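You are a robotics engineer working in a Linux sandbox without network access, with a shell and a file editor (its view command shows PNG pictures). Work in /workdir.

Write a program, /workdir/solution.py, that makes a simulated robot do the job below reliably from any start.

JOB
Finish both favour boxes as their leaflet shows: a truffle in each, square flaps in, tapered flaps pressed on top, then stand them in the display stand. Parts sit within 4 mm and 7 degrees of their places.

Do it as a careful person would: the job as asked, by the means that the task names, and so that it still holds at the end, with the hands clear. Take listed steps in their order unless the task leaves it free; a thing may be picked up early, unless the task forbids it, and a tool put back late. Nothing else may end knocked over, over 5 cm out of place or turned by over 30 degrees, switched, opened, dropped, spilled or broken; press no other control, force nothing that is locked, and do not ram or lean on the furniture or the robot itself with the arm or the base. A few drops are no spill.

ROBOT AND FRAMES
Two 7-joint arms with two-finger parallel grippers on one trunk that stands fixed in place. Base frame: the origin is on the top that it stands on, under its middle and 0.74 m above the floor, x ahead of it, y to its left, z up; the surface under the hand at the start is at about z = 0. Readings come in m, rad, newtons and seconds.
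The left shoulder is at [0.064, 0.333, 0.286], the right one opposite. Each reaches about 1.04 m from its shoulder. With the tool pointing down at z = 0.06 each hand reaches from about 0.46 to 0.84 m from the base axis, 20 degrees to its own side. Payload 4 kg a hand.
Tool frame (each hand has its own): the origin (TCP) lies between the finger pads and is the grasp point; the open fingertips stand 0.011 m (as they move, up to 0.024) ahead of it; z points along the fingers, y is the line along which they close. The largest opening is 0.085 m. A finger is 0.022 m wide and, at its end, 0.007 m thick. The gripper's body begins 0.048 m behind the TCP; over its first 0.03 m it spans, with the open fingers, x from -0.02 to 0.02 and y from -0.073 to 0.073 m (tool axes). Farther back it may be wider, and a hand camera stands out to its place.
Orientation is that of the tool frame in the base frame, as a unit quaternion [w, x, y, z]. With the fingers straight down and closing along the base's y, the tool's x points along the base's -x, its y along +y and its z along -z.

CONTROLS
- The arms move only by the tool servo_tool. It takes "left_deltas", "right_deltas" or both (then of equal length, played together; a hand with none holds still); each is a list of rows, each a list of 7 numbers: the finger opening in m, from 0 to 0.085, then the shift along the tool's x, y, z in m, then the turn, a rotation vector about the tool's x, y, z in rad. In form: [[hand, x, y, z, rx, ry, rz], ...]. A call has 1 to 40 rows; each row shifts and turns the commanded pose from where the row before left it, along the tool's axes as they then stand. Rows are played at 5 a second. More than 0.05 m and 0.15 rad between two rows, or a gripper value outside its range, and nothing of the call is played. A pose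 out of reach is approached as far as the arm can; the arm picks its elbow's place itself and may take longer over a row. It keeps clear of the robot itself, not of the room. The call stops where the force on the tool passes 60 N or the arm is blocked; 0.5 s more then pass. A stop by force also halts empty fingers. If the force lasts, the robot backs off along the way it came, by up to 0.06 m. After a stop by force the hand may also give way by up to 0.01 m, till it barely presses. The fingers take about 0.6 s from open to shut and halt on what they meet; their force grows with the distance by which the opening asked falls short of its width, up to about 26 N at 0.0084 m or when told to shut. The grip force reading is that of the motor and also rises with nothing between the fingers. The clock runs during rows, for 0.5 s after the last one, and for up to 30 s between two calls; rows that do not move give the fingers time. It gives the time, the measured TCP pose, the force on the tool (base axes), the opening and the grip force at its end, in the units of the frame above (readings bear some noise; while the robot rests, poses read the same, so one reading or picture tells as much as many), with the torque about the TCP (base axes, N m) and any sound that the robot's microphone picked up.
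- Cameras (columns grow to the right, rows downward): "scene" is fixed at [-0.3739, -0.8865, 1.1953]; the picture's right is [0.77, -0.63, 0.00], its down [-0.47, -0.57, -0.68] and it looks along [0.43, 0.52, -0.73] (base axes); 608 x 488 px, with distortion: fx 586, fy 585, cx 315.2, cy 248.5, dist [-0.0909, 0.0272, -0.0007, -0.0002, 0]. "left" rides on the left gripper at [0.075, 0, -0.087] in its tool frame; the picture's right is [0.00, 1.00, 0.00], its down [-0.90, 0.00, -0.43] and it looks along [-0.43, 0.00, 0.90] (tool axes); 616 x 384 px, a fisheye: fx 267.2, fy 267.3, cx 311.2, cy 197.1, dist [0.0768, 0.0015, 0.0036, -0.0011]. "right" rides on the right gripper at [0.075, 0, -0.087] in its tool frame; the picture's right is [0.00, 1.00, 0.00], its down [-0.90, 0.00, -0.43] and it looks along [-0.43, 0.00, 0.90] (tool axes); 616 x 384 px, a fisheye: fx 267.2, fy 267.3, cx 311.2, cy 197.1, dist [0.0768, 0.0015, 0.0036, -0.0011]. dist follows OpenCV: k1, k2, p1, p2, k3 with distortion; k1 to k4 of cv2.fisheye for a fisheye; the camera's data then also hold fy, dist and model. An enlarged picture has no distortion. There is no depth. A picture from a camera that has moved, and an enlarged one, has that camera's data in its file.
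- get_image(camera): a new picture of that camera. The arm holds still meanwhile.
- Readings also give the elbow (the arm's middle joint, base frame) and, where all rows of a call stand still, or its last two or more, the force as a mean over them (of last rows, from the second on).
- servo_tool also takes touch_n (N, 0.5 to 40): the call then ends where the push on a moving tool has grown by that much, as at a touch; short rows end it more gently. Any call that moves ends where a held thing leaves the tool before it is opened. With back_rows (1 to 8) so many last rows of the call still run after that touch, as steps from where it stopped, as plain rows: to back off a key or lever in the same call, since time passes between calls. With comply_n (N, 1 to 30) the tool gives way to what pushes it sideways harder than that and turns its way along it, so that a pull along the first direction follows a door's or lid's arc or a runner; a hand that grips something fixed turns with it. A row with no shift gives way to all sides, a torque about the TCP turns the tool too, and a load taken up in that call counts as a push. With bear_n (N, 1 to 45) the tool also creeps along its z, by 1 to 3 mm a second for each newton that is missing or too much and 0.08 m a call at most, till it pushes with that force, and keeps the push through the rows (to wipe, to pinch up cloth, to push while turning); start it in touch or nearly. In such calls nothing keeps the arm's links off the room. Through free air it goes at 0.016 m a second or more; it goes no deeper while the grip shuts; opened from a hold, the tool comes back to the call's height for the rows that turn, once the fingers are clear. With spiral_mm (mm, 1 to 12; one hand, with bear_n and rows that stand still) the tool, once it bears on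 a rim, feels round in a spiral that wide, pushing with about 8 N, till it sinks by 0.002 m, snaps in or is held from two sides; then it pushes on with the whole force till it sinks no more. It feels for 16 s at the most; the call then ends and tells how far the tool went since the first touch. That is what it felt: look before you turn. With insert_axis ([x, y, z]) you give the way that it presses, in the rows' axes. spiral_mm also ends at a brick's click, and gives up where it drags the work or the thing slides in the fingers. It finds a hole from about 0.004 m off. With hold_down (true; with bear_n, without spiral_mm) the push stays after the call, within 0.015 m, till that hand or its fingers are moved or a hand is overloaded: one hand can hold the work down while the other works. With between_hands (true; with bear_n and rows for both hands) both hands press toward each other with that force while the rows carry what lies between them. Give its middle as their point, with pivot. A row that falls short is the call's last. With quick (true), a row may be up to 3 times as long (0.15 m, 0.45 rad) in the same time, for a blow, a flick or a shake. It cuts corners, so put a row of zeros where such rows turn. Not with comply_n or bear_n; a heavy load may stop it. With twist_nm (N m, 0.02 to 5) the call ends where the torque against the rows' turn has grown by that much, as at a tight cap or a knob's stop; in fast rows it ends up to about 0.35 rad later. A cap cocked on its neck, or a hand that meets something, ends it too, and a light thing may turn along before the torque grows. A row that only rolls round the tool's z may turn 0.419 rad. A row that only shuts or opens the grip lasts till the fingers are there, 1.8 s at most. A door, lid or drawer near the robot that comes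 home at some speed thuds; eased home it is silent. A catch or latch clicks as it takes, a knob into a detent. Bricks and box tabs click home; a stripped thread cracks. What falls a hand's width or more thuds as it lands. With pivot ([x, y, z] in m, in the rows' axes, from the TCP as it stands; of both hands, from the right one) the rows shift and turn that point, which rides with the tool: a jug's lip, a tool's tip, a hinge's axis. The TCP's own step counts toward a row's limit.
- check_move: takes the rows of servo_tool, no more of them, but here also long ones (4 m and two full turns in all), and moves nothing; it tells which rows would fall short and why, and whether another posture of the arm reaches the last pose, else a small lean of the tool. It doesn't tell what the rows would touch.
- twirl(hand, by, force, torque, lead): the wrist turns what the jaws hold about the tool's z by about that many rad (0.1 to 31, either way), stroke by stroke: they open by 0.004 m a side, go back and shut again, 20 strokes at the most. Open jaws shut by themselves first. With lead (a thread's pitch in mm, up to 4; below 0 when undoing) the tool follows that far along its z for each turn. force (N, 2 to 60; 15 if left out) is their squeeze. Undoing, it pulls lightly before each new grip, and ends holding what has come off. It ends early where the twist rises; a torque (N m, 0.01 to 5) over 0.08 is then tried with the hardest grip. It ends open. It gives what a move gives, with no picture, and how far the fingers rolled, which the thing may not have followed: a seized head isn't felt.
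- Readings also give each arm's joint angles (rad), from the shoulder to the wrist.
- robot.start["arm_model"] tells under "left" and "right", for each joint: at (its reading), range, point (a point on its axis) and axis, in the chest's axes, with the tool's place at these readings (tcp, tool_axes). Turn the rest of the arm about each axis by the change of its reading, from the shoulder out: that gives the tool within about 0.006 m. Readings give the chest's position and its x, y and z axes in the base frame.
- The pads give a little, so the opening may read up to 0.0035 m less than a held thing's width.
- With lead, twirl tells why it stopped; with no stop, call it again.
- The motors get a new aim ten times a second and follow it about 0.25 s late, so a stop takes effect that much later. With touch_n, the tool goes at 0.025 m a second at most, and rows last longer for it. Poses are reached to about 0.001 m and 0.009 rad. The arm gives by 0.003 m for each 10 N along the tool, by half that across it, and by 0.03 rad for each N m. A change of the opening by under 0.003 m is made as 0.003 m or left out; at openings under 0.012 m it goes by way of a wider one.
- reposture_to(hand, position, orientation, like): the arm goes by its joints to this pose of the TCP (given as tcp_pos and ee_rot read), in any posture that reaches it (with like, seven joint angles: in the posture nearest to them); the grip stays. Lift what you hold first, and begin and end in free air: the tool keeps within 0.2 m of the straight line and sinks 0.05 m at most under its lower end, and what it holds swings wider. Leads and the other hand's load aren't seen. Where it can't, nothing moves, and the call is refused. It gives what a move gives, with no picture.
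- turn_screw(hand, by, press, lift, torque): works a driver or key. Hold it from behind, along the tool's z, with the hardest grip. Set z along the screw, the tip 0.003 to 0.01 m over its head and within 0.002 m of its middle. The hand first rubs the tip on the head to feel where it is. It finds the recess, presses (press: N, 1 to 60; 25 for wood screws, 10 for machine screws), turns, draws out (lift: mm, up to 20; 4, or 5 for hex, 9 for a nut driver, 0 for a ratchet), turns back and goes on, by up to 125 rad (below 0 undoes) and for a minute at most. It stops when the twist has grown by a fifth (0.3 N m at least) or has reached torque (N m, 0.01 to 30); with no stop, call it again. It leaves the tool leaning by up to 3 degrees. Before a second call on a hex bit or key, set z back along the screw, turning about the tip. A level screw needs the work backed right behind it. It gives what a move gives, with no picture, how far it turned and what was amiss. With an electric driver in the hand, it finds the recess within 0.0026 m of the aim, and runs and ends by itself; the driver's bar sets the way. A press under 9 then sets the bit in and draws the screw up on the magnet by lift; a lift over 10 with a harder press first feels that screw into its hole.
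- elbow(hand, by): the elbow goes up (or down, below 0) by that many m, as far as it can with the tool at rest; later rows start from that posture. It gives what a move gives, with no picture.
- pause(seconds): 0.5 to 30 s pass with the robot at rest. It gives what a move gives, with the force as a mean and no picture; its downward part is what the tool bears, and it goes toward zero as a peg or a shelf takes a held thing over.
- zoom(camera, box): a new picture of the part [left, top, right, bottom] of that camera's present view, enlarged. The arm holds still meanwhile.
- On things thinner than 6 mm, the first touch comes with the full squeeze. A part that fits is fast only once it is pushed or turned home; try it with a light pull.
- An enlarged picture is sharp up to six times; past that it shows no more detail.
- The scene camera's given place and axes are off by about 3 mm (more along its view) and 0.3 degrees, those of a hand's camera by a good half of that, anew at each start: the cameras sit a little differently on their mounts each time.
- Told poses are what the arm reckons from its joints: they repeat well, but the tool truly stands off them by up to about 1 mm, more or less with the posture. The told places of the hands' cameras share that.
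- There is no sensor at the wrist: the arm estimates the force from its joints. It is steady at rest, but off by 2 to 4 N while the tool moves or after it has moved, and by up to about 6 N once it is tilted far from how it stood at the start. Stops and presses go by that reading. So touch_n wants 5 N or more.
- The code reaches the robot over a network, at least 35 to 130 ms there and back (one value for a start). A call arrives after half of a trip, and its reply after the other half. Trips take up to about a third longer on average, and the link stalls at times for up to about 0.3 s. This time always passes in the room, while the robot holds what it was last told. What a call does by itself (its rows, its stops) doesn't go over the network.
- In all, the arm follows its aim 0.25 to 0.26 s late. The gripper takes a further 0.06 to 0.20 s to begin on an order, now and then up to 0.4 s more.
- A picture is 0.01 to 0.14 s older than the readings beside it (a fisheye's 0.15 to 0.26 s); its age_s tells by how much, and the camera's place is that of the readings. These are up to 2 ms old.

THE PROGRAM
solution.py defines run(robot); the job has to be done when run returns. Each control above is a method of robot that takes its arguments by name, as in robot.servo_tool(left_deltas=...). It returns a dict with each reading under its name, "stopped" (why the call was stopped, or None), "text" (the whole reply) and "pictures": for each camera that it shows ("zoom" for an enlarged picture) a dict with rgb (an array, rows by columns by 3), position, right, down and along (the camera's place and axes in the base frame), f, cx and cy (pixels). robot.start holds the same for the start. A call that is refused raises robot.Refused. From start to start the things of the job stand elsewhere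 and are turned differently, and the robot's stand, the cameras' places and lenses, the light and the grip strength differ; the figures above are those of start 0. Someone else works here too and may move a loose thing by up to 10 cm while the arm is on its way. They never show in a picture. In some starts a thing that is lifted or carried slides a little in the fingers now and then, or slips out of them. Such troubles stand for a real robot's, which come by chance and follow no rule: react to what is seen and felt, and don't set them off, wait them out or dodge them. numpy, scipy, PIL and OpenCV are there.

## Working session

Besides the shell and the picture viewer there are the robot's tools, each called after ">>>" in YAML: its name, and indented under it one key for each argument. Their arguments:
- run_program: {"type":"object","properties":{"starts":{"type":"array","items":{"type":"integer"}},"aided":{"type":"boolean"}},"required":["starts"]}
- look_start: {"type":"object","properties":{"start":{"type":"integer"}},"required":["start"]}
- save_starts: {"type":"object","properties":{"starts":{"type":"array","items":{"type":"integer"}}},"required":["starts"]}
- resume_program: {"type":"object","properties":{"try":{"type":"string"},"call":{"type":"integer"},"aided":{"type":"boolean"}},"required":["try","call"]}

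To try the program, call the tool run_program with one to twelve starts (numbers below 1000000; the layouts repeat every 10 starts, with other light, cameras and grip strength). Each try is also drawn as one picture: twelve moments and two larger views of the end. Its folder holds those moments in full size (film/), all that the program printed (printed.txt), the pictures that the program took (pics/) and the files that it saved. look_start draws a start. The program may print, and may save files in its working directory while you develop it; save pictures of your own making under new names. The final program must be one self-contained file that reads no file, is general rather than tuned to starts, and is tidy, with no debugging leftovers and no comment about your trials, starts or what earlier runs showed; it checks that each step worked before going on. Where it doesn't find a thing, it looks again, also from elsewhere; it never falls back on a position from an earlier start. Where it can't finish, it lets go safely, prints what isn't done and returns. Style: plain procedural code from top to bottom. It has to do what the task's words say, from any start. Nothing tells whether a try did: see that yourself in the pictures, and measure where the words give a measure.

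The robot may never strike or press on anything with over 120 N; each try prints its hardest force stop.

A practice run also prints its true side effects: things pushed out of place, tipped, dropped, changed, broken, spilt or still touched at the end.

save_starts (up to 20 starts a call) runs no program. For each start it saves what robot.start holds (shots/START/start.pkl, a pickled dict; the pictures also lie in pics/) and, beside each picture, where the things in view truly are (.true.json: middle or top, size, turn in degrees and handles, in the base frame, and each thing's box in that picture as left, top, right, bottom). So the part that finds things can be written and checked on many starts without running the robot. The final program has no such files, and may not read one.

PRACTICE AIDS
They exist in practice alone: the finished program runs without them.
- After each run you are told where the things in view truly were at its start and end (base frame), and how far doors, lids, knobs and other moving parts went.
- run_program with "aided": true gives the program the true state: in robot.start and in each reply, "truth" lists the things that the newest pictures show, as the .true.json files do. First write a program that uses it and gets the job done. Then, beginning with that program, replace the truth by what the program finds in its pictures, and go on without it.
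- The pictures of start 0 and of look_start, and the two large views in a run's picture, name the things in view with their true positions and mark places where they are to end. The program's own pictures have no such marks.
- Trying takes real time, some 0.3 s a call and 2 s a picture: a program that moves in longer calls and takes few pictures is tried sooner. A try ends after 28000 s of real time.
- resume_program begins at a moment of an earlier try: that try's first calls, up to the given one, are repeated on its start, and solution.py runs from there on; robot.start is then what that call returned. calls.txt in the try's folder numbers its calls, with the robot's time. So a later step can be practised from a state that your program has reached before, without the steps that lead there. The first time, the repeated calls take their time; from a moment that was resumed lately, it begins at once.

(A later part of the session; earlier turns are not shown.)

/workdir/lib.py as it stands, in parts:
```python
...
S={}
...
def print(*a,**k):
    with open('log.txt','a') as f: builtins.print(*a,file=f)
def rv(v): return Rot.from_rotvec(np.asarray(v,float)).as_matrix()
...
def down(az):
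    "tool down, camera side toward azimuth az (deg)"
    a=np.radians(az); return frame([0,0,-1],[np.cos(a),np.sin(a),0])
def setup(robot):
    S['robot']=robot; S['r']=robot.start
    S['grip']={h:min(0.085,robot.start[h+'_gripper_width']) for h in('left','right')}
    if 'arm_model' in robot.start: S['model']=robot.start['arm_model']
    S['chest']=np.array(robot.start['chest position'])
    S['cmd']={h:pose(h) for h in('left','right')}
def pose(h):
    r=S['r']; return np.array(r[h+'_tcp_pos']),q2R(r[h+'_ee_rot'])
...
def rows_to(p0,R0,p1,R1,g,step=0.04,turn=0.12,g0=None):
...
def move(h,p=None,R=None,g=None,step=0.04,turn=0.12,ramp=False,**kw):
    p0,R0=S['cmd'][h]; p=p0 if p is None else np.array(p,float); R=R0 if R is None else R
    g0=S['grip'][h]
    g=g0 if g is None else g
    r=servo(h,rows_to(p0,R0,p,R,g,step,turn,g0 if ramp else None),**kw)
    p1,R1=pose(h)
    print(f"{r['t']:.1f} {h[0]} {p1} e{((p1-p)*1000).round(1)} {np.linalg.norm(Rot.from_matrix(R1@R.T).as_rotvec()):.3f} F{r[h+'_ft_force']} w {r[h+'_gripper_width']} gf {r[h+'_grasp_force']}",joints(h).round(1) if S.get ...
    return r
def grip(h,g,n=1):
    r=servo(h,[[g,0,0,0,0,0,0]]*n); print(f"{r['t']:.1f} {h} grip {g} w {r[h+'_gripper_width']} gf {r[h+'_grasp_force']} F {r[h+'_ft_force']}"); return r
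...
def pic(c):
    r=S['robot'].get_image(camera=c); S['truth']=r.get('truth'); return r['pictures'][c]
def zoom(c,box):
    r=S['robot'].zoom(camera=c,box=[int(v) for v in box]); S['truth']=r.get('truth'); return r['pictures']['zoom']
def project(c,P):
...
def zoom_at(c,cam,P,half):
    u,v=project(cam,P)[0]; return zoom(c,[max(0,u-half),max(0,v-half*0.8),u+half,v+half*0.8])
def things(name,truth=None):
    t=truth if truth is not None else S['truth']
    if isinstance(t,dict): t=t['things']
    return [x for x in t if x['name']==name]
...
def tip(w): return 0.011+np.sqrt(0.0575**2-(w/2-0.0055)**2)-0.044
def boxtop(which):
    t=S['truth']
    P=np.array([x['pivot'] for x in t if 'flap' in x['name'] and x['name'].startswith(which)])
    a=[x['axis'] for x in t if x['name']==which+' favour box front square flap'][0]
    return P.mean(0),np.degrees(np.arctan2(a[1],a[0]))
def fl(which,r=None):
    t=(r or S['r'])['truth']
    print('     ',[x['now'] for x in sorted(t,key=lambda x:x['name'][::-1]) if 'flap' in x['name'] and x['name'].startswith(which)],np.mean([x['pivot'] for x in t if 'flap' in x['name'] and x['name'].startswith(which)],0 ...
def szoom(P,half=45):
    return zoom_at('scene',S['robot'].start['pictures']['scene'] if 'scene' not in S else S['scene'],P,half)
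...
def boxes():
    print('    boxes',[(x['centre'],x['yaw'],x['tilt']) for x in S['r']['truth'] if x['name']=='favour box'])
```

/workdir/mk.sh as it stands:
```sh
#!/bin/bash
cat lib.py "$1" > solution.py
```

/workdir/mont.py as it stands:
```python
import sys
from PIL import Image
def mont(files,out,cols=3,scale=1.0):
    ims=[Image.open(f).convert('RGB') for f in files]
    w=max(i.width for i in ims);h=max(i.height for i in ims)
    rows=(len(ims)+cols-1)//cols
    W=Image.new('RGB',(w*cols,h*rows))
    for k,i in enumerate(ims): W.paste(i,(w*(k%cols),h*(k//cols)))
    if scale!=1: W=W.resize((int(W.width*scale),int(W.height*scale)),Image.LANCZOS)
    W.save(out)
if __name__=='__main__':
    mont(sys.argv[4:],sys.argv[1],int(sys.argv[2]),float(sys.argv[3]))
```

>>> resume_program:
  try: "006_start1"
  call: 51
  aided: true

```text
start 1: the program ran to its end; ended at 95 s after 20 calls; force stops 0; side effects: fav box2 is still touched; picture: runs/007_start1/film.png
truly, at the start (base frame, m): display stand middle [0.25, -0.147, 0.011], turned -85.0 degrees; favour box middle [0.113, 0.193, 0.07], turned -88.0 degrees; wrapped truffle middle [0.07, -0.144, 0.015], turned 148.0 degrees; favour box middle [0.118, 0.063, 0.07], turned -88.0 degrees; wrapped truffle middle [0.099, -0.229, 0.015], turned 109.0 degrees; favour box leaflet middle [0.436, -0.043, 0.133], turned -91.0 degrees; second favour box back square flap middle [0.137, 0.047, 0.143], turned to 6.0 degrees (shut 90.0, open 6.0); second favour box back tapered flap middle [0.139, 0.084, 0.143], turned to -15.0 degrees (shut 90.0, open -15.0); second favour box front tapered flap middle [0.101, 0.042, 0.144], turned to -16.0 degrees (shut 90.0, open -16.0); second favour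 box front square flap middle [0.103, 0.079, 0.144], turned to 5.0 degrees (shut 90.0, open 5.0); first favour box back square flap middle [0.132, 0.177, 0.143], turned to 6.0 degrees (shut 90.0, open 6.0); first favour box back tapered flap middle [0.134, 0.214, 0.143], turned to -15.0 degrees (shut 90.0, open -15.0); first favour box front tapered flap middle [0.095, 0.172, 0.144], turned to -16.0 degrees (shut 90.0, open -16.0); folded cream t-shirt middle [0.312, -0.655, 0.031], turned -89.0 degrees; first favour box front square flap middle [0.097, 0.209, 0.144], turned to 5.0 degrees (shut 90.0, open 5.0); folded cream t-shirt middle [0.315, -0.651, 0.01], turned -91.0 degrees
truly, at the end (base frame, m): display stand middle [0.25, -0.147, 0.011], turned -85.0 degrees; favour box middle [0.112, 0.193, 0.07], turned -87.0 degrees; wrapped truffle middle [0.07, -0.144, 0.015], turned 148.0 degrees; favour box middle [0.277, 0.03, 0.44], turned -8.0 degrees; wrapped truffle middle [0.099, -0.229, 0.015], turned 109.0 degrees; second favour box front square flap middle [0.271, -0.032, 0.449], turned to 89.7 degrees (shut 90.0, open 5.0); second favour box back square flap middle [0.288, -0.031, 0.433], turned to 89.7 degrees (shut 90.0, open 6.0); second favour box front tapered flap middle [0.271, -0.033, 0.432], turned to 89.6 degrees (shut 90.0, open -16.0); second favour box back tapered flap middle [0.288, -0.032, 0.45], turned to 89.6 degrees (shut 90.0, open -15.0); first favour box back square flap middle [0.131, 0.177, 0.143], turned to 6.0 degrees (shut 90.0, open 6.0); first favour box back tapered flap middle [0.133, 0.214, 0.143], turned to -15.0 degrees (shut 90.0, open -15.0); first favour box front tapered flap middle [0.095, 0.172, 0.144], turned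 to -16.0 degrees (shut 90.0, open -16.0); first favour box front square flap middle [0.097, 0.208, 0.144], turned to 5.0 degrees (shut 90.0, open 5.0); favour box leaflet middle [0.436, -0.043, 0.133], turned -91.0 degrees; box cradle middle [0.114, 0.128, 0.029], turned -87.0 degrees
truly, parts that move: second favour box back square flap turns from 90 (shut) to 6 (open) degrees: 6 at the start, 6 to 91 on the way, 89.7 at the end; second favour box back tapered flap turns from 90 (shut) to -15 (open) degrees: -15 at the start, -15 to 90.3 on the way, 89.6 at the end; second favour box front tapered flap turns from 90 (shut) to -16 (open) degrees: -16 at the start, -16 to 90.5 on the way, 89.6 at the end; second favour box front square flap turns from 90 (shut) to 5 (open) degrees: 5 at the start, 5 to 91 on the way, 89.7 at the end; first favour box back square flap turns from 90 (shut) to 6 (open) degrees: 6 at the start, 6 to 6 on the way, 6 at the end; first favour box back tapered flap turns from 90 (shut) to -15 (open) degrees: -15 at the start, -15 to -15 on the way, -15 at the end; first favour box front tapered flap turns from 90 (shut) to -16 (open) degrees: -16 at the start, -16 to -16 on the way, -16 at the end; first favour box front square flap turns from 90 (shut) to 5 (open) degrees: 5 at the start, 5 to 5 on the way, 5 at the end
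```

```bash
cd /workdir; python3 - <<'EOF'
s=open('mont.py').read()
s=s.replace("""    w=max(i.width for i in ims);h=max(i.height for i in ims)
""","""    H=min(400,max(i.height for i in ims))
    ims=[i if i.height<=H else i.resize((i.width*H//i.height,H),Image.LANCZOS) for i in ims]
    w=max(i.width for i in ims);h=max(i.height for i in ims)
""")
open('mont.py','w').write(s)
EOF
cut -c1-170 runs/007_start1/log.txt | paste - - | sed 's/  */ /g'; ls runs/007_start1/pics/*.png | tail -9;  python3 mont.py pics/m.png 3 0.85 $(ls runs/007_start1/pics/*.png | tail -7)
```

```text
[0.121 0.0625 0.131 ] 47.41950921665634	74.9 r [0.1208 0.0633 0.1698] e[-0.2 0.8 -0.2] 0.005 F[0.0, 1.9, -1.0] w 0.0755 gf 0.0 [ 1.8 0.4 0.5 1.9 -0.2 0.9 -1.9]
76.2 r [0.1211 0.0626 0.1275] e[ 0.1 0.1 -0.5] 0.005 F[0.5, -0.9, -0.6] w 0.0755 gf 0.1 [ 1.8 0.5 0.5 2. -0.3 0.8 -1.9]	 boxes [([0.113, 0.193, 0.07], -88.0, 179), ([0.119, 0.062, 0.07], -88.0, 178)]
77.4 right grip 0.06 w 0.0607 gf 0.0 F [0.5, -0.8, -0.5]	 boxes [([0.113, 0.193, 0.07], -88.0, 179), ([0.119, 0.062, 0.07], -88.0, 178)]
78.7 right grip 0.056 w 0.0568 gf 0.0 F [0.5, -0.8, -0.4]	 boxes [([0.113, 0.193, 0.07], -88.0, 179), ([0.119, 0.063, 0.07], -88.0, 178)]
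80.0 right grip 0.052 w 0.0535 gf 7.4 F [0.1, -0.4, 2.2]	 boxes [([0.113, 0.193, 0.07], -88.0, 179), ([0.119, 0.063, 0.07], -88.0, 177)]
81.2 right grip 0.048 w 0.0525 gf 20.9 F [-0.2, -0.6, 2.1]	 boxes [([0.113, 0.193, 0.07], -88.0, 179), ([0.119, 0.063, 0.07], -88.0, 178)]
82.6 r [0.1209 0.0631 0.1505] e[-0.1 0.6 0.5] 0.004 F[-0.4, 1.8, -0.5] w 0.052 gf 19.6 [ 1.8 0.4 0.5 1.9 -0.3 0.9 -1.9]	 boxes [([0.112, 0.193, 0.07], -87.0, 178), ([0.119, 0.063, 0.091], -87.0, 178)]
84.0 r [0.121 0.0625 0.2602] e[0. 0. 0.2] 0.005 F[0.4, 1.3, -2.3] w 0.052 gf 19.8 [ 1.8 0.3 0.6 1.7 -0.2 1.2 -2. ]	 boxes [([0.112, 0.193, 0.07], -87.0, 178), ([0.12, 0.062, 0.201], -87.0, 178)]
86.2 r [ 0.2796 -0.0504 0.3606] e[-0.4 -0.4 0.6] 0.004 F[1.7, 2.2, -0.3] w 0.052 gf 19.3 [ 1.5 0.1 0.7 1.6 -0.1 1.5 -1.6]	 boxes [([0.112, 0.193, 0.07], -87.0, 178), ([0.278, -0.05, 0.301], -87.0, 178)]
89.6 r [ 0.2787 -0.0295 0.4402] e[-1.3 0.5 0.2] 0.007 F[-2.6, -0.1, -0.6] w 0.052 gf 19.2 [ 2.2 -1.2 1.1 2.5 -0.6 0. -0.7]	 boxes [([0.112, 0.193, 0.07], -87.0, 178), ([0.277, 0.03, 0.44], -8.0, 91)]
93.2 l [0.2804 0.2198 0.4398] e[ 0.4 -0.2 -0.2] 0.006 F[-0.2, 1.1, -0.4] w 0.0505 gf 0.1 [-0.5 0.3 0.3 2.2 -0.9 2. 2.7]	 boxes [([0.112, 0.193, 0.07], -87.0, 178), ([0.277, 0.03, 0.44], -8.0, 91)]
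95.1 l [0.2802 0.1297 0.4398] e[ 0.2 -0.3 -0.2] 0.003 F[1.3, -0.9, 0.4] w 0.0505 gf 0.1 [-0.4 0.2 0.1 2.4 -1.2 1.8 2.6]	 boxes [([0.112, 0.193, 0.07], -87.0, 178), ([0.277, 0.03, 0.44], -8.0, 91)]
runs/007_start1/pics/065_zoom.png
runs/007_start1/pics/066_scene.png
runs/007_start1/pics/074_zoom.png
runs/007_start1/pics/078_zoom.png
runs/007_start1/pics/079_right.png
runs/007_start1/pics/084_scene.png
runs/007_start1/pics/085_left.png
runs/007_start1/pics/086_right.png
runs/007_start1/pics/088_left.png
```

View /workdir/pics/m.png

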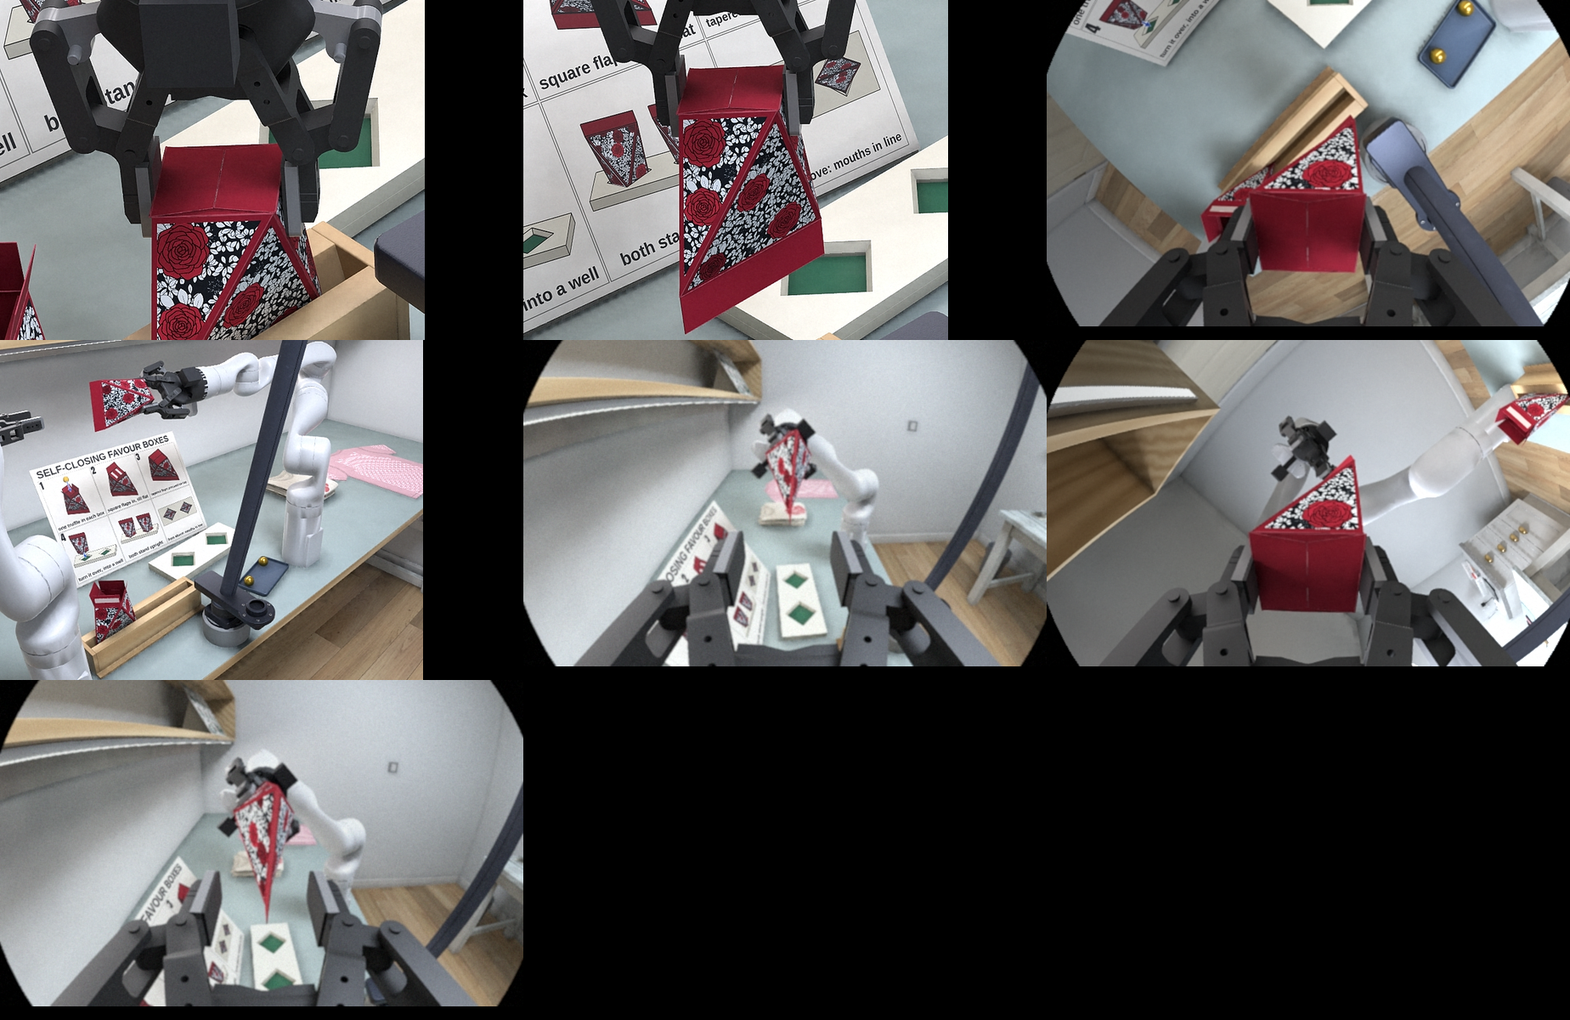

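```bash
cd /workdir; cat > e5.py <<'EOF'
def run(robot):
    setup(robot); S['q']=1
    S['grip']['right']=0.048
    S['scene']=pic('scene')
    X=rv([np.pi/2,0,0])
    b=[x for x in S['truth'] if x['name']=='favour box' and x['centre'][2]>0.3][0]['centre']
    top=np.array(b)+[0,0.0615,0]
    move('left',top+[0,0.008,0],X.T@down(-90),g=0.03,step=0.02); boxes()
    grip('left',0.0,3); boxes()
    szoom(b,80); pic('left')
    grip('right',0.08,2); boxes()
    p,R=S['cmd']['right']
    move('right',p-[0,0.06,0],R); boxes()
    pic('right')
    move('right',[0.3,-0.45,0.4],down(-43))
    move('right',[0.2,-0.65,0.35],down(-90))
    st=things('display stand',robot.start['truth']+S['truth'])
    c=np.array([0.25,-0.147,0]); yaw=np.radians(-85); u=np.array([np.cos(yaw),np.sin(yaw),0])
    w=c+0.065*u
    move('left',[0.27,0.1,0.36],down(-90)); boxes()
    move('left',w+[0,0,0.22],down(-85)); boxes()
    cam=pic('left'); zoom_at('left',cam,w+[0,0,0.04],70)
    move('left',w+[0,0,0.165],down(-85)); boxes()
    cam=pic('left'); zoom_at('left',cam,w+[0,0,0.04],70)
    for z in (0.145,0.138,0.135,0.133,0.131):
        r=move('left',w+[0,0,z],down(-85),step=0.005); boxes()
        if r['left_ft_force'][2]>4: break
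    grip('left',0.03,2); boxes()
    move('left',w+[0,0,0.22],down(-85)); boxes()
    szoom(w,60)
    move('left',[0.1,-0.1,0.22],down(-90),g=0.045)
    pic('left')
    t=np.array([0.07,-0.144,0.015])
    move('left',t+[0,0,0.08],down(-90))
    cam=pic('left'); zoom_at('left',cam,t,60)
    move('left',[t[0],t[1],0.031],down(-90),g=0.04,step=0.02)
    for g in (0.030,0.027,0.024,0.021,0.018): grip('left',g,2)
    move('left',t+[0,0,0.2],down(-90)); pic('left')
    move('left',[0.115,0.1,0.21],down(-90))
    c,a=boxtop('first'); print(c,a)
    R=rv(np.radians(12)*np.array([1,0.3,0]))@down(a-90)
    move('left',c+[0,0,0.04]-R[:,2]*0.016,R)
    move('left',c+[0,0,0.013]-R[:,2]*0.016,R,step=0.01); fl('first')
    szoom(c,60)
    grip('left',0.032,3); fl('first')
    move('left',c+[0,0,0.06]-R[:,2]*0.016,R); fl('first'); print(things('wrapped truffle',S['r']['truth']))
    pic('left')
EOF
./mk.sh e5.py
```

```text
(no output)
```

>>> resume_program:
  try: "007_start1"
  call: 71
  aided: true

```text
start 1: the program ran to its end; ended at 143 s after 42 calls; force stops 0; side effects: none; picture: runs/008_start1/film.png
truly, at the start (base frame, m): display stand middle [0.25, -0.147, 0.011], turned -85.0 degrees; favour box middle [0.113, 0.193, 0.07], turned -88.0 degrees; wrapped truffle middle [0.07, -0.144, 0.015], turned 148.0 degrees; favour box middle [0.118, 0.063, 0.07], turned -88.0 degrees; wrapped truffle middle [0.099, -0.229, 0.015], turned 109.0 degrees; favour box leaflet middle [0.436, -0.043, 0.133], turned -91.0 degrees; second favour box back square flap middle [0.137, 0.047, 0.143], turned to 6.0 degrees (shut 90.0, open 6.0); second favour box back tapered flap middle [0.139, 0.084, 0.143], turned to -15.0 degrees (shut 90.0, open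 -15.0); second favour box front tapered flap middle [0.101, 0.042, 0.144], turned to -16.0 degrees (shut 90.0, open -16.0); second favour box front square flap middle [0.103, 0.079, 0.144], turned to 5.0 degrees (shut 90.0, open 5.0); first favour box back square flap middle [0.132, 0.177, 0.143], turned to 6.0 degrees (shut 90.0, open 6.0); first favour box back tapered flap middle [0.134, 0.214, 0.143], turned to -15.0 degrees (shut 90.0, open -15.0); first favour box front tapered flap middle [0.095, 0.172, 0.144], turned to -16.0 degrees (shut 90.0, open -16.0); folded cream t-shirt middle [0.312, -0.655, 0.031], turned -89.0 degrees; first favour box front square flap middle [0.097, 0.209, 0.144], turned to 5.0 degrees (shut 90.0, open 5.0); folded cream t-shirt middle [0.315, -0.651, 0.01], turned -91.0 degrees
truly, at the end (base frame, m): display stand middle [0.25, -0.147, 0.011], turned -85.0 degrees; favour box middle [0.109, 0.192, 0.07], turned -87.0 degrees; wrapped truffle middle [0.046, -0.172, 0.015], turned 146.0 degrees; favour box middle [0.257, -0.212, 0.073], turned 95.0 degrees; wrapped truffle middle [0.09, -0.23, 0.015], turned 110.0 degrees; first favour box back square flap middle [0.123, 0.176, 0.144], turned to 6.0 degrees (shut 90.0, open 6.0); first favour box front tapered flap middle [0.086, 0.17, 0.142], turned to -22.2 degrees (shut 90.0, open -16.0); first favour box back tapered flap middle [0.124, 0.213, 0.144], turned to -15.0 degrees (shut 90.0, open -15.0); first favour box front square flap middle [0.088, 0.207, 0.143], turned to 5.0 degrees (shut 90.0, open 5.0); box cradle middle [0.114, 0.128, 0.029], turned -87.0 degrees; folded cream t-shirt middle [0.312, -0.655, 0.031], turned -89.0 degrees; folded cream t-shirt middle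 [0.315, -0.651, 0.01], turned -91.0 degrees; favour box leaflet middle [0.436, -0.043, 0.133], turned -91.0 degrees; truffle tray middle [0.056, -0.195, 0.006], turned -74.0 degrees
truly, parts that move: second favour box back square flap turns from 90 (shut) to 6 (open) degrees: 6 at the start, 6 to 90.2 on the way, 89.7 at the end; second favour box back tapered flap turns from 90 (shut) to -15 (open) degrees: -15 at the start, -15 to 90.4 on the way, 89.6 at the end; second favour box front tapered flap turns from 90 (shut) to -16 (open) degrees: -16 at the start, -16 to 90.5 on the way, 89.7 at the end; second favour box front square flap turns from 90 (shut) to 5 (open) degrees: 5 at the start, 5 to 90.2 on the way, 89.7 at the end; first favour box back square flap turns from 90 (shut) to 6 (open) degrees: 6 at the start, 6 to 6 on the way, 6 at the end; first favour box back tapered flap turns from 90 (shut) to -15 (open) degrees: -15 at the start, -15 to -15 on the way, -15 at the end; first favour box front tapered flap turns from 90 (shut) to -16 (open) degrees: -16 at the start, -32.9 to -16 on the way, -22.2 at the end; first favour box front square flap turns from 90 (shut) to 5 (open) degrees: 5 at the start, 5 to 5 on the way, 5 at the end
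```

```bash
cd /workdir; cat > lg.sh <<'EOF'
#!/bin/bash
cut -c1-220 runs/$1*/log.txt | sed 's/  */ /g'
EOF
chmod +x lg.sh; ./lg.sh 008 | sed 's/(\[0.11[0-9], 0.19[0-9], 0.07\], -8[0-9].0, 17[0-9])//';  python3 mont.py pics/m.png 4 0.75 $(ls runs/008_start1/pics/*.png | tail -14 | sed -n '1p;2p;3p;5p;7p;8p;11p;12p')
```

```text
96.5 l [0.2766 0.0992 0.4399] e[-0.4 -0.3 -0.1] 0.003 F[1.5, 1.0, -1.2] w 0.0305 gf 0.1 [-0.3 0.1 0.1 2.4 -1.3 1.8 2.6]
 boxes [, ([0.277, 0.03, 0.44], -8.0, 91)]
98.1 left grip 0.0 w 0.0015 gf 33.5 F [0.0, 0.0, -1.5]
 boxes [, ([0.278, 0.029, 0.44], -14.0, 91)]
99.9 right grip 0.08 w 0.0805 gf 0.1 F [-2.1, 1.2, -0.4]
 boxes [, ([0.277, 0.03, 0.44], -139.0, 90)]
101.0 r [ 0.2782 -0.0897 0.4397] e[-1.1 0. -0.7] 0.007 F[-0.8, 0.1, -0.5] w 0.0805 gf 0.1 [ 1.9 -1.2 1.1 2.5 -0.6 0.3 -0.7]
 boxes [, ([0.277, 0.03, 0.44], -140.0, 91)]
104.7 r [ 0.298 -0.4497 0.399 ] e[-2. 0.3 -1. ] 0.010 F[0.2, 2.4, -0.2] w 0.0805 gf 0.0 [ 1.2 -0.5 1. 1.7 0.4 1.7 -1. ]
107.5 r [ 0.1978 -0.6492 0.3487] e[-2.2 0.8 -1.3] 0.003 F[-0.9, 0.4, -2.6] w 0.0805 gf 0.0 [ 0.9 -0.7 1.3 1.7 0.6 1.7 -1.2]
110.9 l [0.2706 0.099 0.3601] e[ 0.6 -1. 0.1] 0.007 F[0.2, -0.4, 0.2] w 0.0013 gf 33.4 [ 0. 0. -0.8 1.7 0. 1.4 0.7]
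 boxes [, ([0.271, 0.099, 0.29], 91.0, 1)]
113.4 l [ 0.2565 -0.2127 0.2189] e[ 0.8 -0.9 -1.1] 0.005 F[0.9, -0.8, -0.2] w 0.0013 gf 33.5 [ 0.9 0.8 -0.7 1.1 0.5 1.4 -0.1]
 boxes [, ([0.257, -0.212, 0.148], 96.0, 1)]
114.7 l [ 0.2568 -0.2121 0.1645] e[ 1.1 -0.3 -0.5] 0.004 F[1.4, 0.9, -1.1] w 0.0013 gf 33.6 [ 0.9 0.9 -0.7 1.2 0.5 1.3 -0.1]
 boxes [, ([0.257, -0.212, 0.094], 96.0, 1)]
116.5 l [ 0.2571 -0.2118 0.1441] e[ 1.4 -0. -0.9] 0.004 F[2.2, -0.3, -0.5] w 0.0013 gf 33.9 [ 0.9 0.9 -0.7 1.2 0.6 1.2 -0.1]
 boxes [, ([0.257, -0.212, 0.073], 96.0, 1)]
117.6 l [ 0.2569 -0.2124 0.1439] e[ 1.2 -0.6 5.9] 0.003 F[2.4, 1.6, 8.9] w 0.0013 gf 33.4 [ 0.9 0.9 -0.7 1.2 0.6 1.2 -0.1]
 boxes [, ([0.257, -0.212, 0.073], 95.0, 0)]
119.4 left grip 0.03 w 0.03 gf 0.1 F [2.4, -0.2, -0.8]
 boxes [, ([0.257, -0.212, 0.073], 95.0, 0)]
120.8 l [ 0.256 -0.2115 0.2195] e[ 0.3 0.3 -0.5] 0.002 F[0.0, -0.8, -0.2] w 0.03 gf 0.1 [ 0.9 0.8 -0.7 1.1 0.5 1.4 -0.1]
 boxes [, ([0.257, -0.212, 0.073], 95.0, 0)]
123.0 l [ 0.1003 -0.1007 0.2191] e[ 0.3 -0.7 -0.9] 0.008 F[1.1, -0.1, 0.7] w 0.0447 gf 0.0 [ 0.9 0.5 -0.8 1.7 0.4 1.2 -0.3]
124.6 l [ 0.0699 -0.145 0.0938] e[-0.1 -1. -1.2] 0.003 F[-0.5, -0.5, -1.5] w 0.0447 gf 0.0 [ 1.1 0.8 -0.7 1.7 0.6 0.9 -0.5]
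126.4 l [ 0.0711 -0.1459 0.0343] e[ 1.1 -1.9 3.3] 0.008 F[1.6, 1.3, 9.1] w 0.0405 gf 0.8 [ 1.2 0.9 -0.6 1.7 0.7 0.8 -0.6]
127.8 left grip 0.03 w 0.0307 gf 1.3 F [2.4, 0.8, 10.2]
128.9 left grip 0.027 w 0.0272 gf 1.7 F [3.6, 1.1, 11.1]
129.9 left grip 0.024 w 0.0248 gf 1.7 F [3.9, 0.2, 10.4]
131.0 left grip 0.021 w 0.0213 gf 1.8 F [4.4, 0.4, 12.1]
132.0 left grip 0.018 w 0.0187 gf 1.2 F [3.5, 0.1, 11.8]
133.8 l [ 0.0703 -0.1441 0.2142] e[ 0.3 -0.1 -0.8] 0.003 F[0.4, -0.1, 0.2] w 0.0185 gf 0.1 [ 1.1 0.6 -0.8 1.5 0.4 1.2 -0.4]
136.1 l [0.1144 0.0997 0.2092] e[-0.6 -0.3 -0.8] 0.003 F[-0.8, 0.7, 0.3] w 0.0185 gf 0.1 [ 0.4 -0. -0.9 2.2 -0. 0.9 0.3]
[0.1083 0.1863 0.131 ] 47.84213788365566
138.4 l [0.1087 0.1824 0.1859] e[-0.6 -0.6 -0.7] 0.007 F[0.7, 0.0, 0.4] w 0.0185 gf 0.0 [ 0.3 0. -0.9 2.3 0. 1. -0.5]
139.6 l [0.1089 0.1825 0.1588] e[-0.4 -0.5 -0.8] 0.004 F[1.3, -0.2, 0.0] w 0.0185 gf 0.0 [ 0.4 0.1 -0.9 2.4 0.1 0.9 -0.7]
 [-15.0, -16.6, 6.0, 5.0] [0.1085 0.1925 0.1313] 
141.2 left grip 0.032 w 0.0325 gf 0.1 F [1.4, 0.1, 0.1]
 [-15.0, -32.9, 6.0, 5.0] [0.1057 0.191 0.1315] 
142.3 l [0.1087 0.1822 0.2054] e[-0.6 -0.8 -1.2] 0.006 F[0.6, 0.6, 0.5] w 0.0325 gf 0.0 [ 0.3 -0.1 -0.9 2.3 -0. 1.1 -0.4]
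 [-15.0, -22.2, 6.0, 5.0] [0.106 0.1915 0.1313] 
[{'name': 'wrapped truffle', 'centre': [0.046, -0.172, 0.015], 'size': [0.025, 0.024, 0.022], 'yaw': 146.0, 'tilt': 0, 'foot_top_z': [0.004, 0.026]}, {'name': 'wrapped truffle', 'centre': [0.09, -0.23, 0.015], 'size': [0
```

View /workdir/pics/m.png

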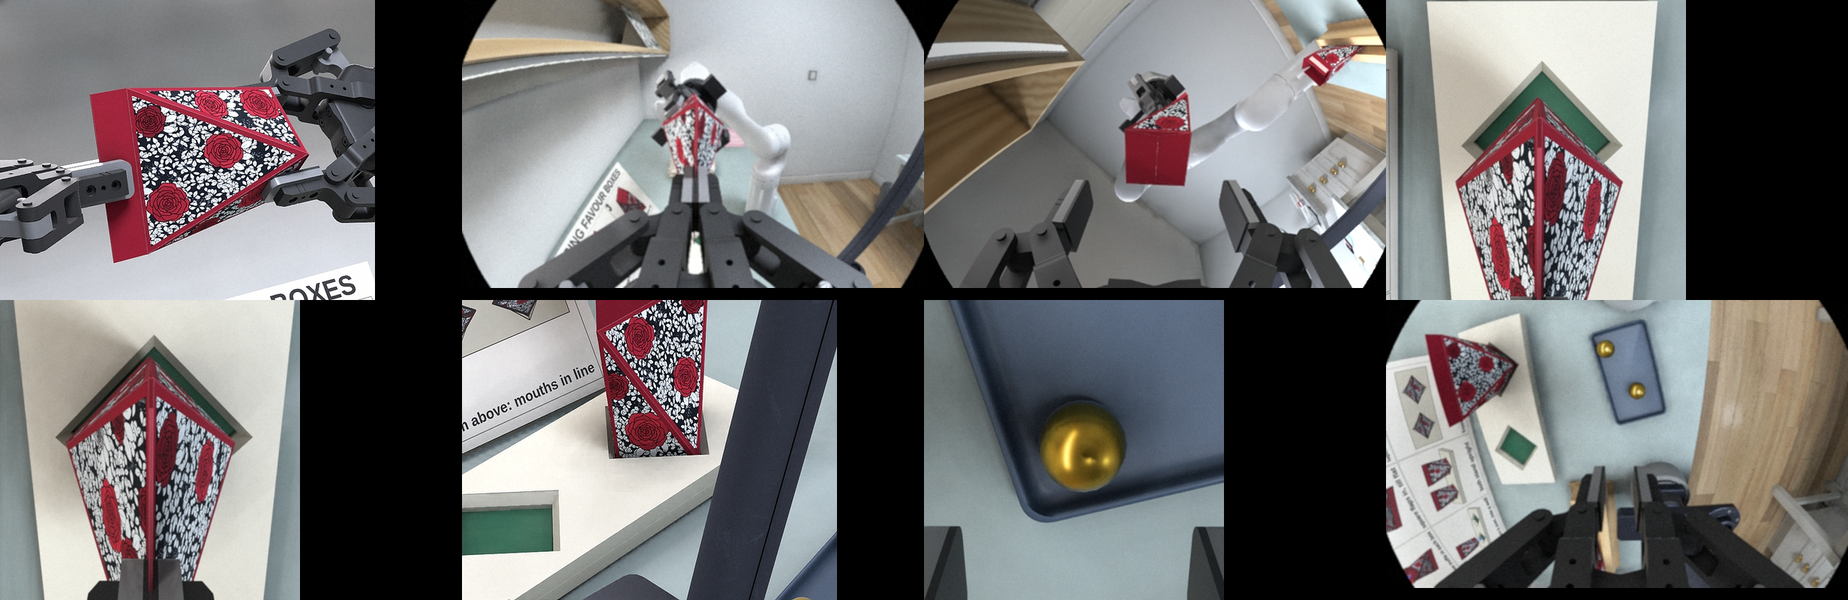

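```bash
cd /workdir; cat > a1.py <<'EOF'
import pickle
DATA=[]
K={}
def upd(r):
    t=r.get('truth') or []
    groups={}
    for x in t: groups.setdefault(x['name'],[]).append(x)
    for n,g in groups.items():
        if 'shirt' in n: continue
        old=K.setdefault(n,[])
        want=2 if n in('favour box','wrapped truffle') else 1
        used=set()
        for x in sorted(g,key=lambda x:min([np.linalg.norm(np.subtract(x['centre'],o['centre'])) for o in old] or [0])):
            d=[np.linalg.norm(np.subtract(x['centre'],o['centre'])) if i not in used else 9 for i,o in enumerate(old)]
            if len(old)<want and (not d or min(d)>0.02): old.append(x); used.add(len(old)-1); continue
            i=int(np.argmin(d)); used.add(i)
            if d[i]>0.006 and 'flap' not in n and n!=S.get('carry'): print('   MOVED',n,old[i]['centre'],old[i]['yaw'],'->',x['centre'],x['yaw'],x['tilt'])
            old[i]=x
_servo=servo
def servo(h,rows,**kw):
    r=_servo(h,rows,**kw); upd(r); return r
def snap(tag,h,P=None,half=60):
    r=S['robot'].get_image(camera=h); upd(r); c=r['pictures'][h]
    d=dict(tag=tag,hand=h,cam=c,pose={a:pose(a) for a in('left','right')},w=dict(S['grip']))
    if P is not None:
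        u,v=project(c,P)[0]
        z=S['robot'].zoom(camera=h,box=[int(max(0,u-half)),int(max(0,v-half)),int(min(616,u+half)),int(min(384,v+half))]); d['zoom']=z['pictures']['zoom']
    d['truth']=r['truth']; d['K']={k:list(v) for k,v in K.items()}
    DATA.append(d); return d
def top(which):
    P=np.array([v[0]['pivot'] for k,v in K.items() if k.startswith(which) and 'flap' in k]); assert len(P)==4
    a=K[which+' favour box front square flap'][0]['axis']
    return P.mean(0),np.degrees(np.arctan2(a[1],a[0]))
def angles(which): print('     flaps',[K[f'{which} favour box {a} {b} flap'][0]['now'] for b in('square','tapered') for a in('front','back')],top(which)[0])
def reach(h,wps):
    p,R=S['cmd'][h]; rows=[]
    for p1,R1 in wps: rows+=rows_to(p,R,np.array(p1),R1,0.04,0.1,0.3); p,R=np.array(p1),R1
    r=S['robot'].check_move(**{h+'_deltas':rows})
    ok='every row is in reach' in r['text']
    if not ok: print('   check',r['text'][:200])
    return ok
def truffle_grasps(t,tray,other):
    out=[]; w=0.036
    F=np.array([[x,s*(w/2+y),0] for x in(-0.011,-0.005,0,0.005,0.011) for s in(-1,1) for y in(-0.006,0,0.004,0.008)])
    hand=np.array([[0,0.045,-0.06,0.022],[0,-0.045,-0.06,0.022],[0,0,-0.11,0.042],[0,0,-0.17,0.046],[0,0,-0.24,0.046],[0,0,-0.31,0.05],[0.075,0,-0.095,0.026],[0.058,0.025,-0.15,0.025],[0.058,-0.025,-0.15,0.025]])
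    for az in range(-180,46,15):
        for tilt in(0,-15,15,-25,25,-35,35):
            R=down(az)@rv([0,np.radians(tilt),0])
            for depth in (0.008,0.006,0.004,0.002):
                tp=t+R[:,2]*depth
                Q=tp+F@R.T
                floor=np.zeros(len(Q))
                if tray:
                    a=np.radians(tray['yaw']); L=(Q[:,:2]-tray['centre'][:2])@np.array([[np.cos(a),-np.sin(a)],[np.sin(a),np.cos(a)]])
                    e=np.maximum(np.abs(L[:,0])-0.07,np.abs(L[:,1])-0.04)
                    floor=np.where(e>0.003,0,np.where(e>-0.007,0.012,0.004))
                if (Q[:,2]-floor).min()<0.0009: continue
                p=tp-R[:,2]*tip(0.024)
                Hs=p+hand[:,:3]@R.T
                cl=(np.hypot(Hs[:,0]-0.06,Hs[:,1]+0.33)-hand[:,3]-np.where(Hs[:,2]>0.2,0.075,0.05)).min()
                if other is not None and np.linalg.norm(Q[:,:2]-other[:2],axis=1).min()<0.017: continue
                out.append((min(depth,0.006)*1000-abs(tilt)/12-abs(az+90)/100+min(cl-0.025,0)*300,az,tilt,depth,cl,p,R)); break
    return sorted(out,key=lambda x:-x[0])
def job():
    X=rv([np.pi/2,0,0])
    move('right',[0.30,-0.62,0.36],down(-135))
    move('left',pose('left')[0]*[1,1,0]+[-0.03,0,0.36],down(180))
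    move('left',[0.28,-0.03,0.36],down(-90))
    move('left',[0.22,-0.03,0.36],down(0))
    snap('over','left')
    for which in('first','second'):
      for attempt in range(4):
        T=[np.array(x['centre']) for x in K['wrapped truffle'] if x['centre'][2]<0.03 and x['centre'][1]<-0.05]
        t=max(T,key=lambda t:t[1])
        move('left',[t[0]+0.02,max(t[1],-0.15)+0.02,0.19],down(-90),g=0.036)
        snap('tray','left',t,90)
        T=sorted([np.array(x['centre']) for x in K['wrapped truffle'] if x['centre'][2]<0.03 and x['centre'][1]<-0.05],key=lambda a:np.linalg.norm(a-t))
        t=T[0]
        for sc,az,tilt,depth,cl,p,R in truffle_grasps(t,K.get('truffle tray',[None])[0],T[1] if len(T)>1 else None)[:12]:
            print('  cand',round(sc,1),az,tilt,depth,round(cl,3))
            if reach('left',[(p-R[:,2]*0.05,R),(p,R)]): break
        move('left',p-R[:,2]*0.05,R); snap('truffle','left',t,60)
        if min(np.linalg.norm(x['centre']-t) for x in K['wrapped truffle'])>0.004: continue
        move('left',p-R[:,2]*0.01,R,step=0.02)
        move('left',p,R,step=0.005)
        S['carry']='wrapped truffle'
        grip('left',0.020,2)
        move('left',p-R[:,2]*0.06,R,step=0.02)
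        c,a=top(which)
        move('left',[0.13,-0.1,0.21],down(-90)); r=move('left',[c[0]+0.01,c[1]-0.02,0.21],down(a-90))
        snap('carry','left',c,80)
        if r['left_grasp_force']<2: print('LOST truffle'); move('left',[0.22,-0.03,0.36],down(0)); snap('over','left'); continue
        c,a=top(which)
        R=rv(np.radians(10 if which=='first' else 0)*np.array([1,0.3,0]))@down(a-90)
        move('left',c+[0,0,0.05]-R[:,2]*0.016,R)
        move('left',c+[0,0,0.02]-R[:,2]*0.016,R,step=0.01)
        grip('left',0.031,3); angles(which)
        move('left',c+[0,0,0.06]-R[:,2]*0.016,R); print([x['centre'] for x in K['wrapped truffle']])
        move('left',[c[0]-0.04,c[1]+0.03,0.21] if which=='second' else [c[0]-0.0,c[1]+0.0,0.21],down(-45))
        snap('inside','left',c,70); S['carry']=None
        move('left',[0.14,0.05,0.22],down(-90))
        break
    move('left',[0.30,0.1,0.38],down(-90)); move('left',[0.32,0.42,0.38],down(-90))
    move('right',[0.30,-0.3,0.36],down(-90)); move('right',[0.2,-0.05,0.3],down(-45))
    def go(c,R,w,z,**k):
        return move('right',[c[0],c[1],z+tip(w)],R,g=w,ramp=True,step=0.002 if z<0.14 else 0.02,**k)
    c,a=top('second'); go(c,down(a-90),0.085,0.185); snap('open','right',c,75)
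    for which in('second','first'):
        for k in range(3):
            c,a=top(which); go(c,down(a),0.085,0.185); snap('open','right',c,75)
            if np.linalg.norm(top(which)[0]-c)<0.003: break
        c,a=top(which); R=down(a)
        go(c,R,0.064,0.17); go(c,R,0.064,0.141); go(c,R,0.064,0.1355); go(c,R,0.036,0.1355); go(c,R,0.036,0.129); angles(which)
        go(c,R,0.036,0.141); go(c,R,0.085,0.185); angles(which); snap('square','right',c,75)
    for which in('first','second'):
        for k in range(3):
            c,a=top(which); go(c,down(a-90),0.085,0.185); snap('square2','right',c,75)
            if np.linalg.norm(top(which)[0]-c)<0.003: break
        c,a=top(which); R=down(a-90)
        go(c,R,0.08,0.141); go(c,R,0.08,0.137); go(c,R,0.04,0.137); go(c,R,0.016,0.137); go(c,R,0.016,0.129); angles(which)
        go(c,R,0.016,0.141); go(c,R,0.085,0.185); angles(which); snap('shut','right',c,75)
    for n,which in enumerate(('second','first')):
        for k in range(3):
            c,a=top(which); go(c,down(a-90),0.085,0.185); snap('shut2','right',c,75)
            if np.linalg.norm(top(which)[0]-c)<0.003: break
        c,a=top(which); R=down(a-90); c[2]=0
        move('right',c+[0,0,0.128],R,g=0.07,step=0.015); grip('right',0.048,2); S['carry']='favour box'
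        move('right',c+[0,0,0.16],R,step=0.01); move('right',c+[0,0,0.28],R)
        snap('held','right')
        R=down(-45); H=np.array([0.27,0.02,0.44])
        move('right',[0.27,-0.05,0.36],R); move('right',H-[0,0.05,0],X@R); boxes()
        move('left',H+[0,0.13,0],X.T@down(-90),g=0.04)
        snap('offered','left',H+[0,0.03,0],110); snap('held2','right')
        b=max(K['favour box'],key=lambda x:x['centre'][2])
        if b['centre'][2]<0.3: print('LOST box',K['favour box']); snap('lost','scene'); return
        tp=np.array(b['centre'])+[0,0.0615,0]
        move('left',tp+[0,0.008,0],X.T@down(-90),g=0.03,step=0.02); grip('left',0.0,3); grip('right',0.08,2); boxes()
        p,R=S['cmd']['right']; move('right',p-[0,0.06,0],R); snap('given','right',p,70)
        move('right',[0.28,-0.45,0.4],down(-45)); move('right',[0.22,-0.65,0.35],down(-90))
        move('left',[0.25,0.08,0.34],down(-90)); boxes(); snap('stand','left')
        for k in range(3):
            st=K['display stand'][0]; yaw=(st['yaw']+180)%180-180; u=np.array([np.cos(np.radians(yaw)),np.sin(np.radians(yaw)),0])
            w=np.array(st['centre'])*[1,1,0]+u*(0.065 if n==0 else -0.065); R=down(yaw)
            move('left',w+[0,0,0.2]-u*0.03,R); snap('well','left',w+[0,0,0.04],80)
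            if K['display stand'][0]['centre']==st['centre']: break
        move('left',w+[0,0,0.17],R); boxes(); snap('well2','left',w+[0,0,0.04],70)
        b=max(K['favour box'],key=lambda x:x['centre'][2])
        if np.linalg.norm(np.array(b['centre'])-w-[0,0,0.1])>0.02: print('LOST box',K['favour box']); snap('lost','scene'); return
        move('left',w+[0,0,0.142],R,step=0.005); boxes()
        grip('left',0.03,2); move('left',w+[0,0,0.19],R); boxes(); S['carry']=None
        snap('placed','left',w+[0,0,0.04],70)
        move('left',[0.25,0.05,0.3],down(-90)); move('left',[0.30,0.15,0.38],down(-90)); move('left',[0.32,0.42,0.38],down(-90))
        if n==0: move('right',[0.30,-0.3,0.36],down(-90)); move('right',[0.2,-0.05,0.3],down(-45))
def run(robot):
    setup(robot); upd(robot.start); S['q']=1
    try: job()
    finally: pickle.dump(DATA,open('data.pkl','wb'))
EOF
./mk.sh a1.py
```

```text
(no output)
```

>>> run_program:
  starts: [3]
  aided: true

```text
start 3: the program ran to its end; ended at 219 s after 184 calls; force stops 0; side effects: none; picture: runs/009_start3/film.png
truly, at the start (base frame, m): display stand middle [0.219, -0.187, 0.011], turned -99.0 degrees; favour box middle [0.111, 0.175, 0.07], turned -90.0 degrees; wrapped truffle middle [0.069, -0.168, 0.015], turned -47.0 degrees; favour box middle [0.111, 0.045, 0.07], turned -90.0 degrees; wrapped truffle middle [0.078, -0.251, 0.015], turned 5.0 degrees; favour box leaflet middle [0.422, 0.009, 0.133], turned -91.0 degrees; second favour box back square flap middle [0.129, 0.029, 0.143], turned to 6.0 degrees (shut 90.0, open 6.0); second favour box back tapered flap middle [0.133, 0.065, 0.143], turned to -15.0 degrees (shut 90.0, open -15.0); second favour box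 front tapered flap middle [0.093, 0.025, 0.144], turned to -16.0 degrees (shut 90.0, open -16.0); second favour box front square flap middle [0.096, 0.062, 0.144], turned to 5.0 degrees (shut 90.0, open 5.0); folded cream t-shirt middle [0.312, -0.655, 0.031], turned -89.0 degrees; first favour box back square flap middle [0.129, 0.159, 0.143], turned to 6.0 degrees (shut 90.0, open 6.0); folded cream t-shirt middle [0.315, -0.651, 0.01], turned -91.0 degrees; first favour box back tapered flap middle [0.133, 0.195, 0.143], turned to -15.0 degrees (shut 90.0, open -15.0); first favour box front tapered flap middle [0.093, 0.155, 0.144], turned to -16.0 degrees (shut 90.0, open -16.0); box cradle middle [0.11, 0.11, 0.029], turned -90.0 degrees
truly, at the end (base frame, m): display stand middle [0.219, -0.187, 0.011], turned -99.0 degrees; favour box middle [0.228, -0.122, 0.073], turned 81.0 degrees; favour box middle [0.209, -0.25, 0.073], turned 81.0 degrees; folded cream t-shirt middle [0.312, -0.655, 0.031], turned -89.0 degrees; folded cream t-shirt middle [0.315, -0.651, 0.01], turned -91.0 degrees
truly, parts that move: second favour box back square flap turns from 90 (shut) to 6 (open) degrees: 6 at the start, 6 to 90.2 on the way, 89.6 at the end; second favour box back tapered flap turns from 90 (shut) to -15 (open) degrees: -15 at the start, -15.4 to 90 on the way, 89.7 at the end; second favour box front tapered flap turns from 90 (shut) to -16 (open) degrees: -16 at the start, -16 to 90.4 on the way, 89.7 at the end; second favour box front square flap turns from 90 (shut) to 5 (open) degrees: 5 at the start, 5 to 91 on the way, 90.7 at the end; first favour box back square flap turns from 90 (shut) to 6 (open) degrees: 6 at the start, 6 to 90.1 on the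 way, 89.6 at the end; first favour box back tapered flap turns from 90 (shut) to -15 (open) degrees: -15 at the start, -15 to 90.2 on the way, 89.7 at the end; first favour box front tapered flap turns from 90 (shut) to -16 (open) degrees: -16 at the start, -16.4 to 90.4 on the way, 89.7 at the end; first favour box front square flap turns from 90 (shut) to 5 (open) degrees: 5 at the start, 5 to 91 on the way, 90.7 at the end
```

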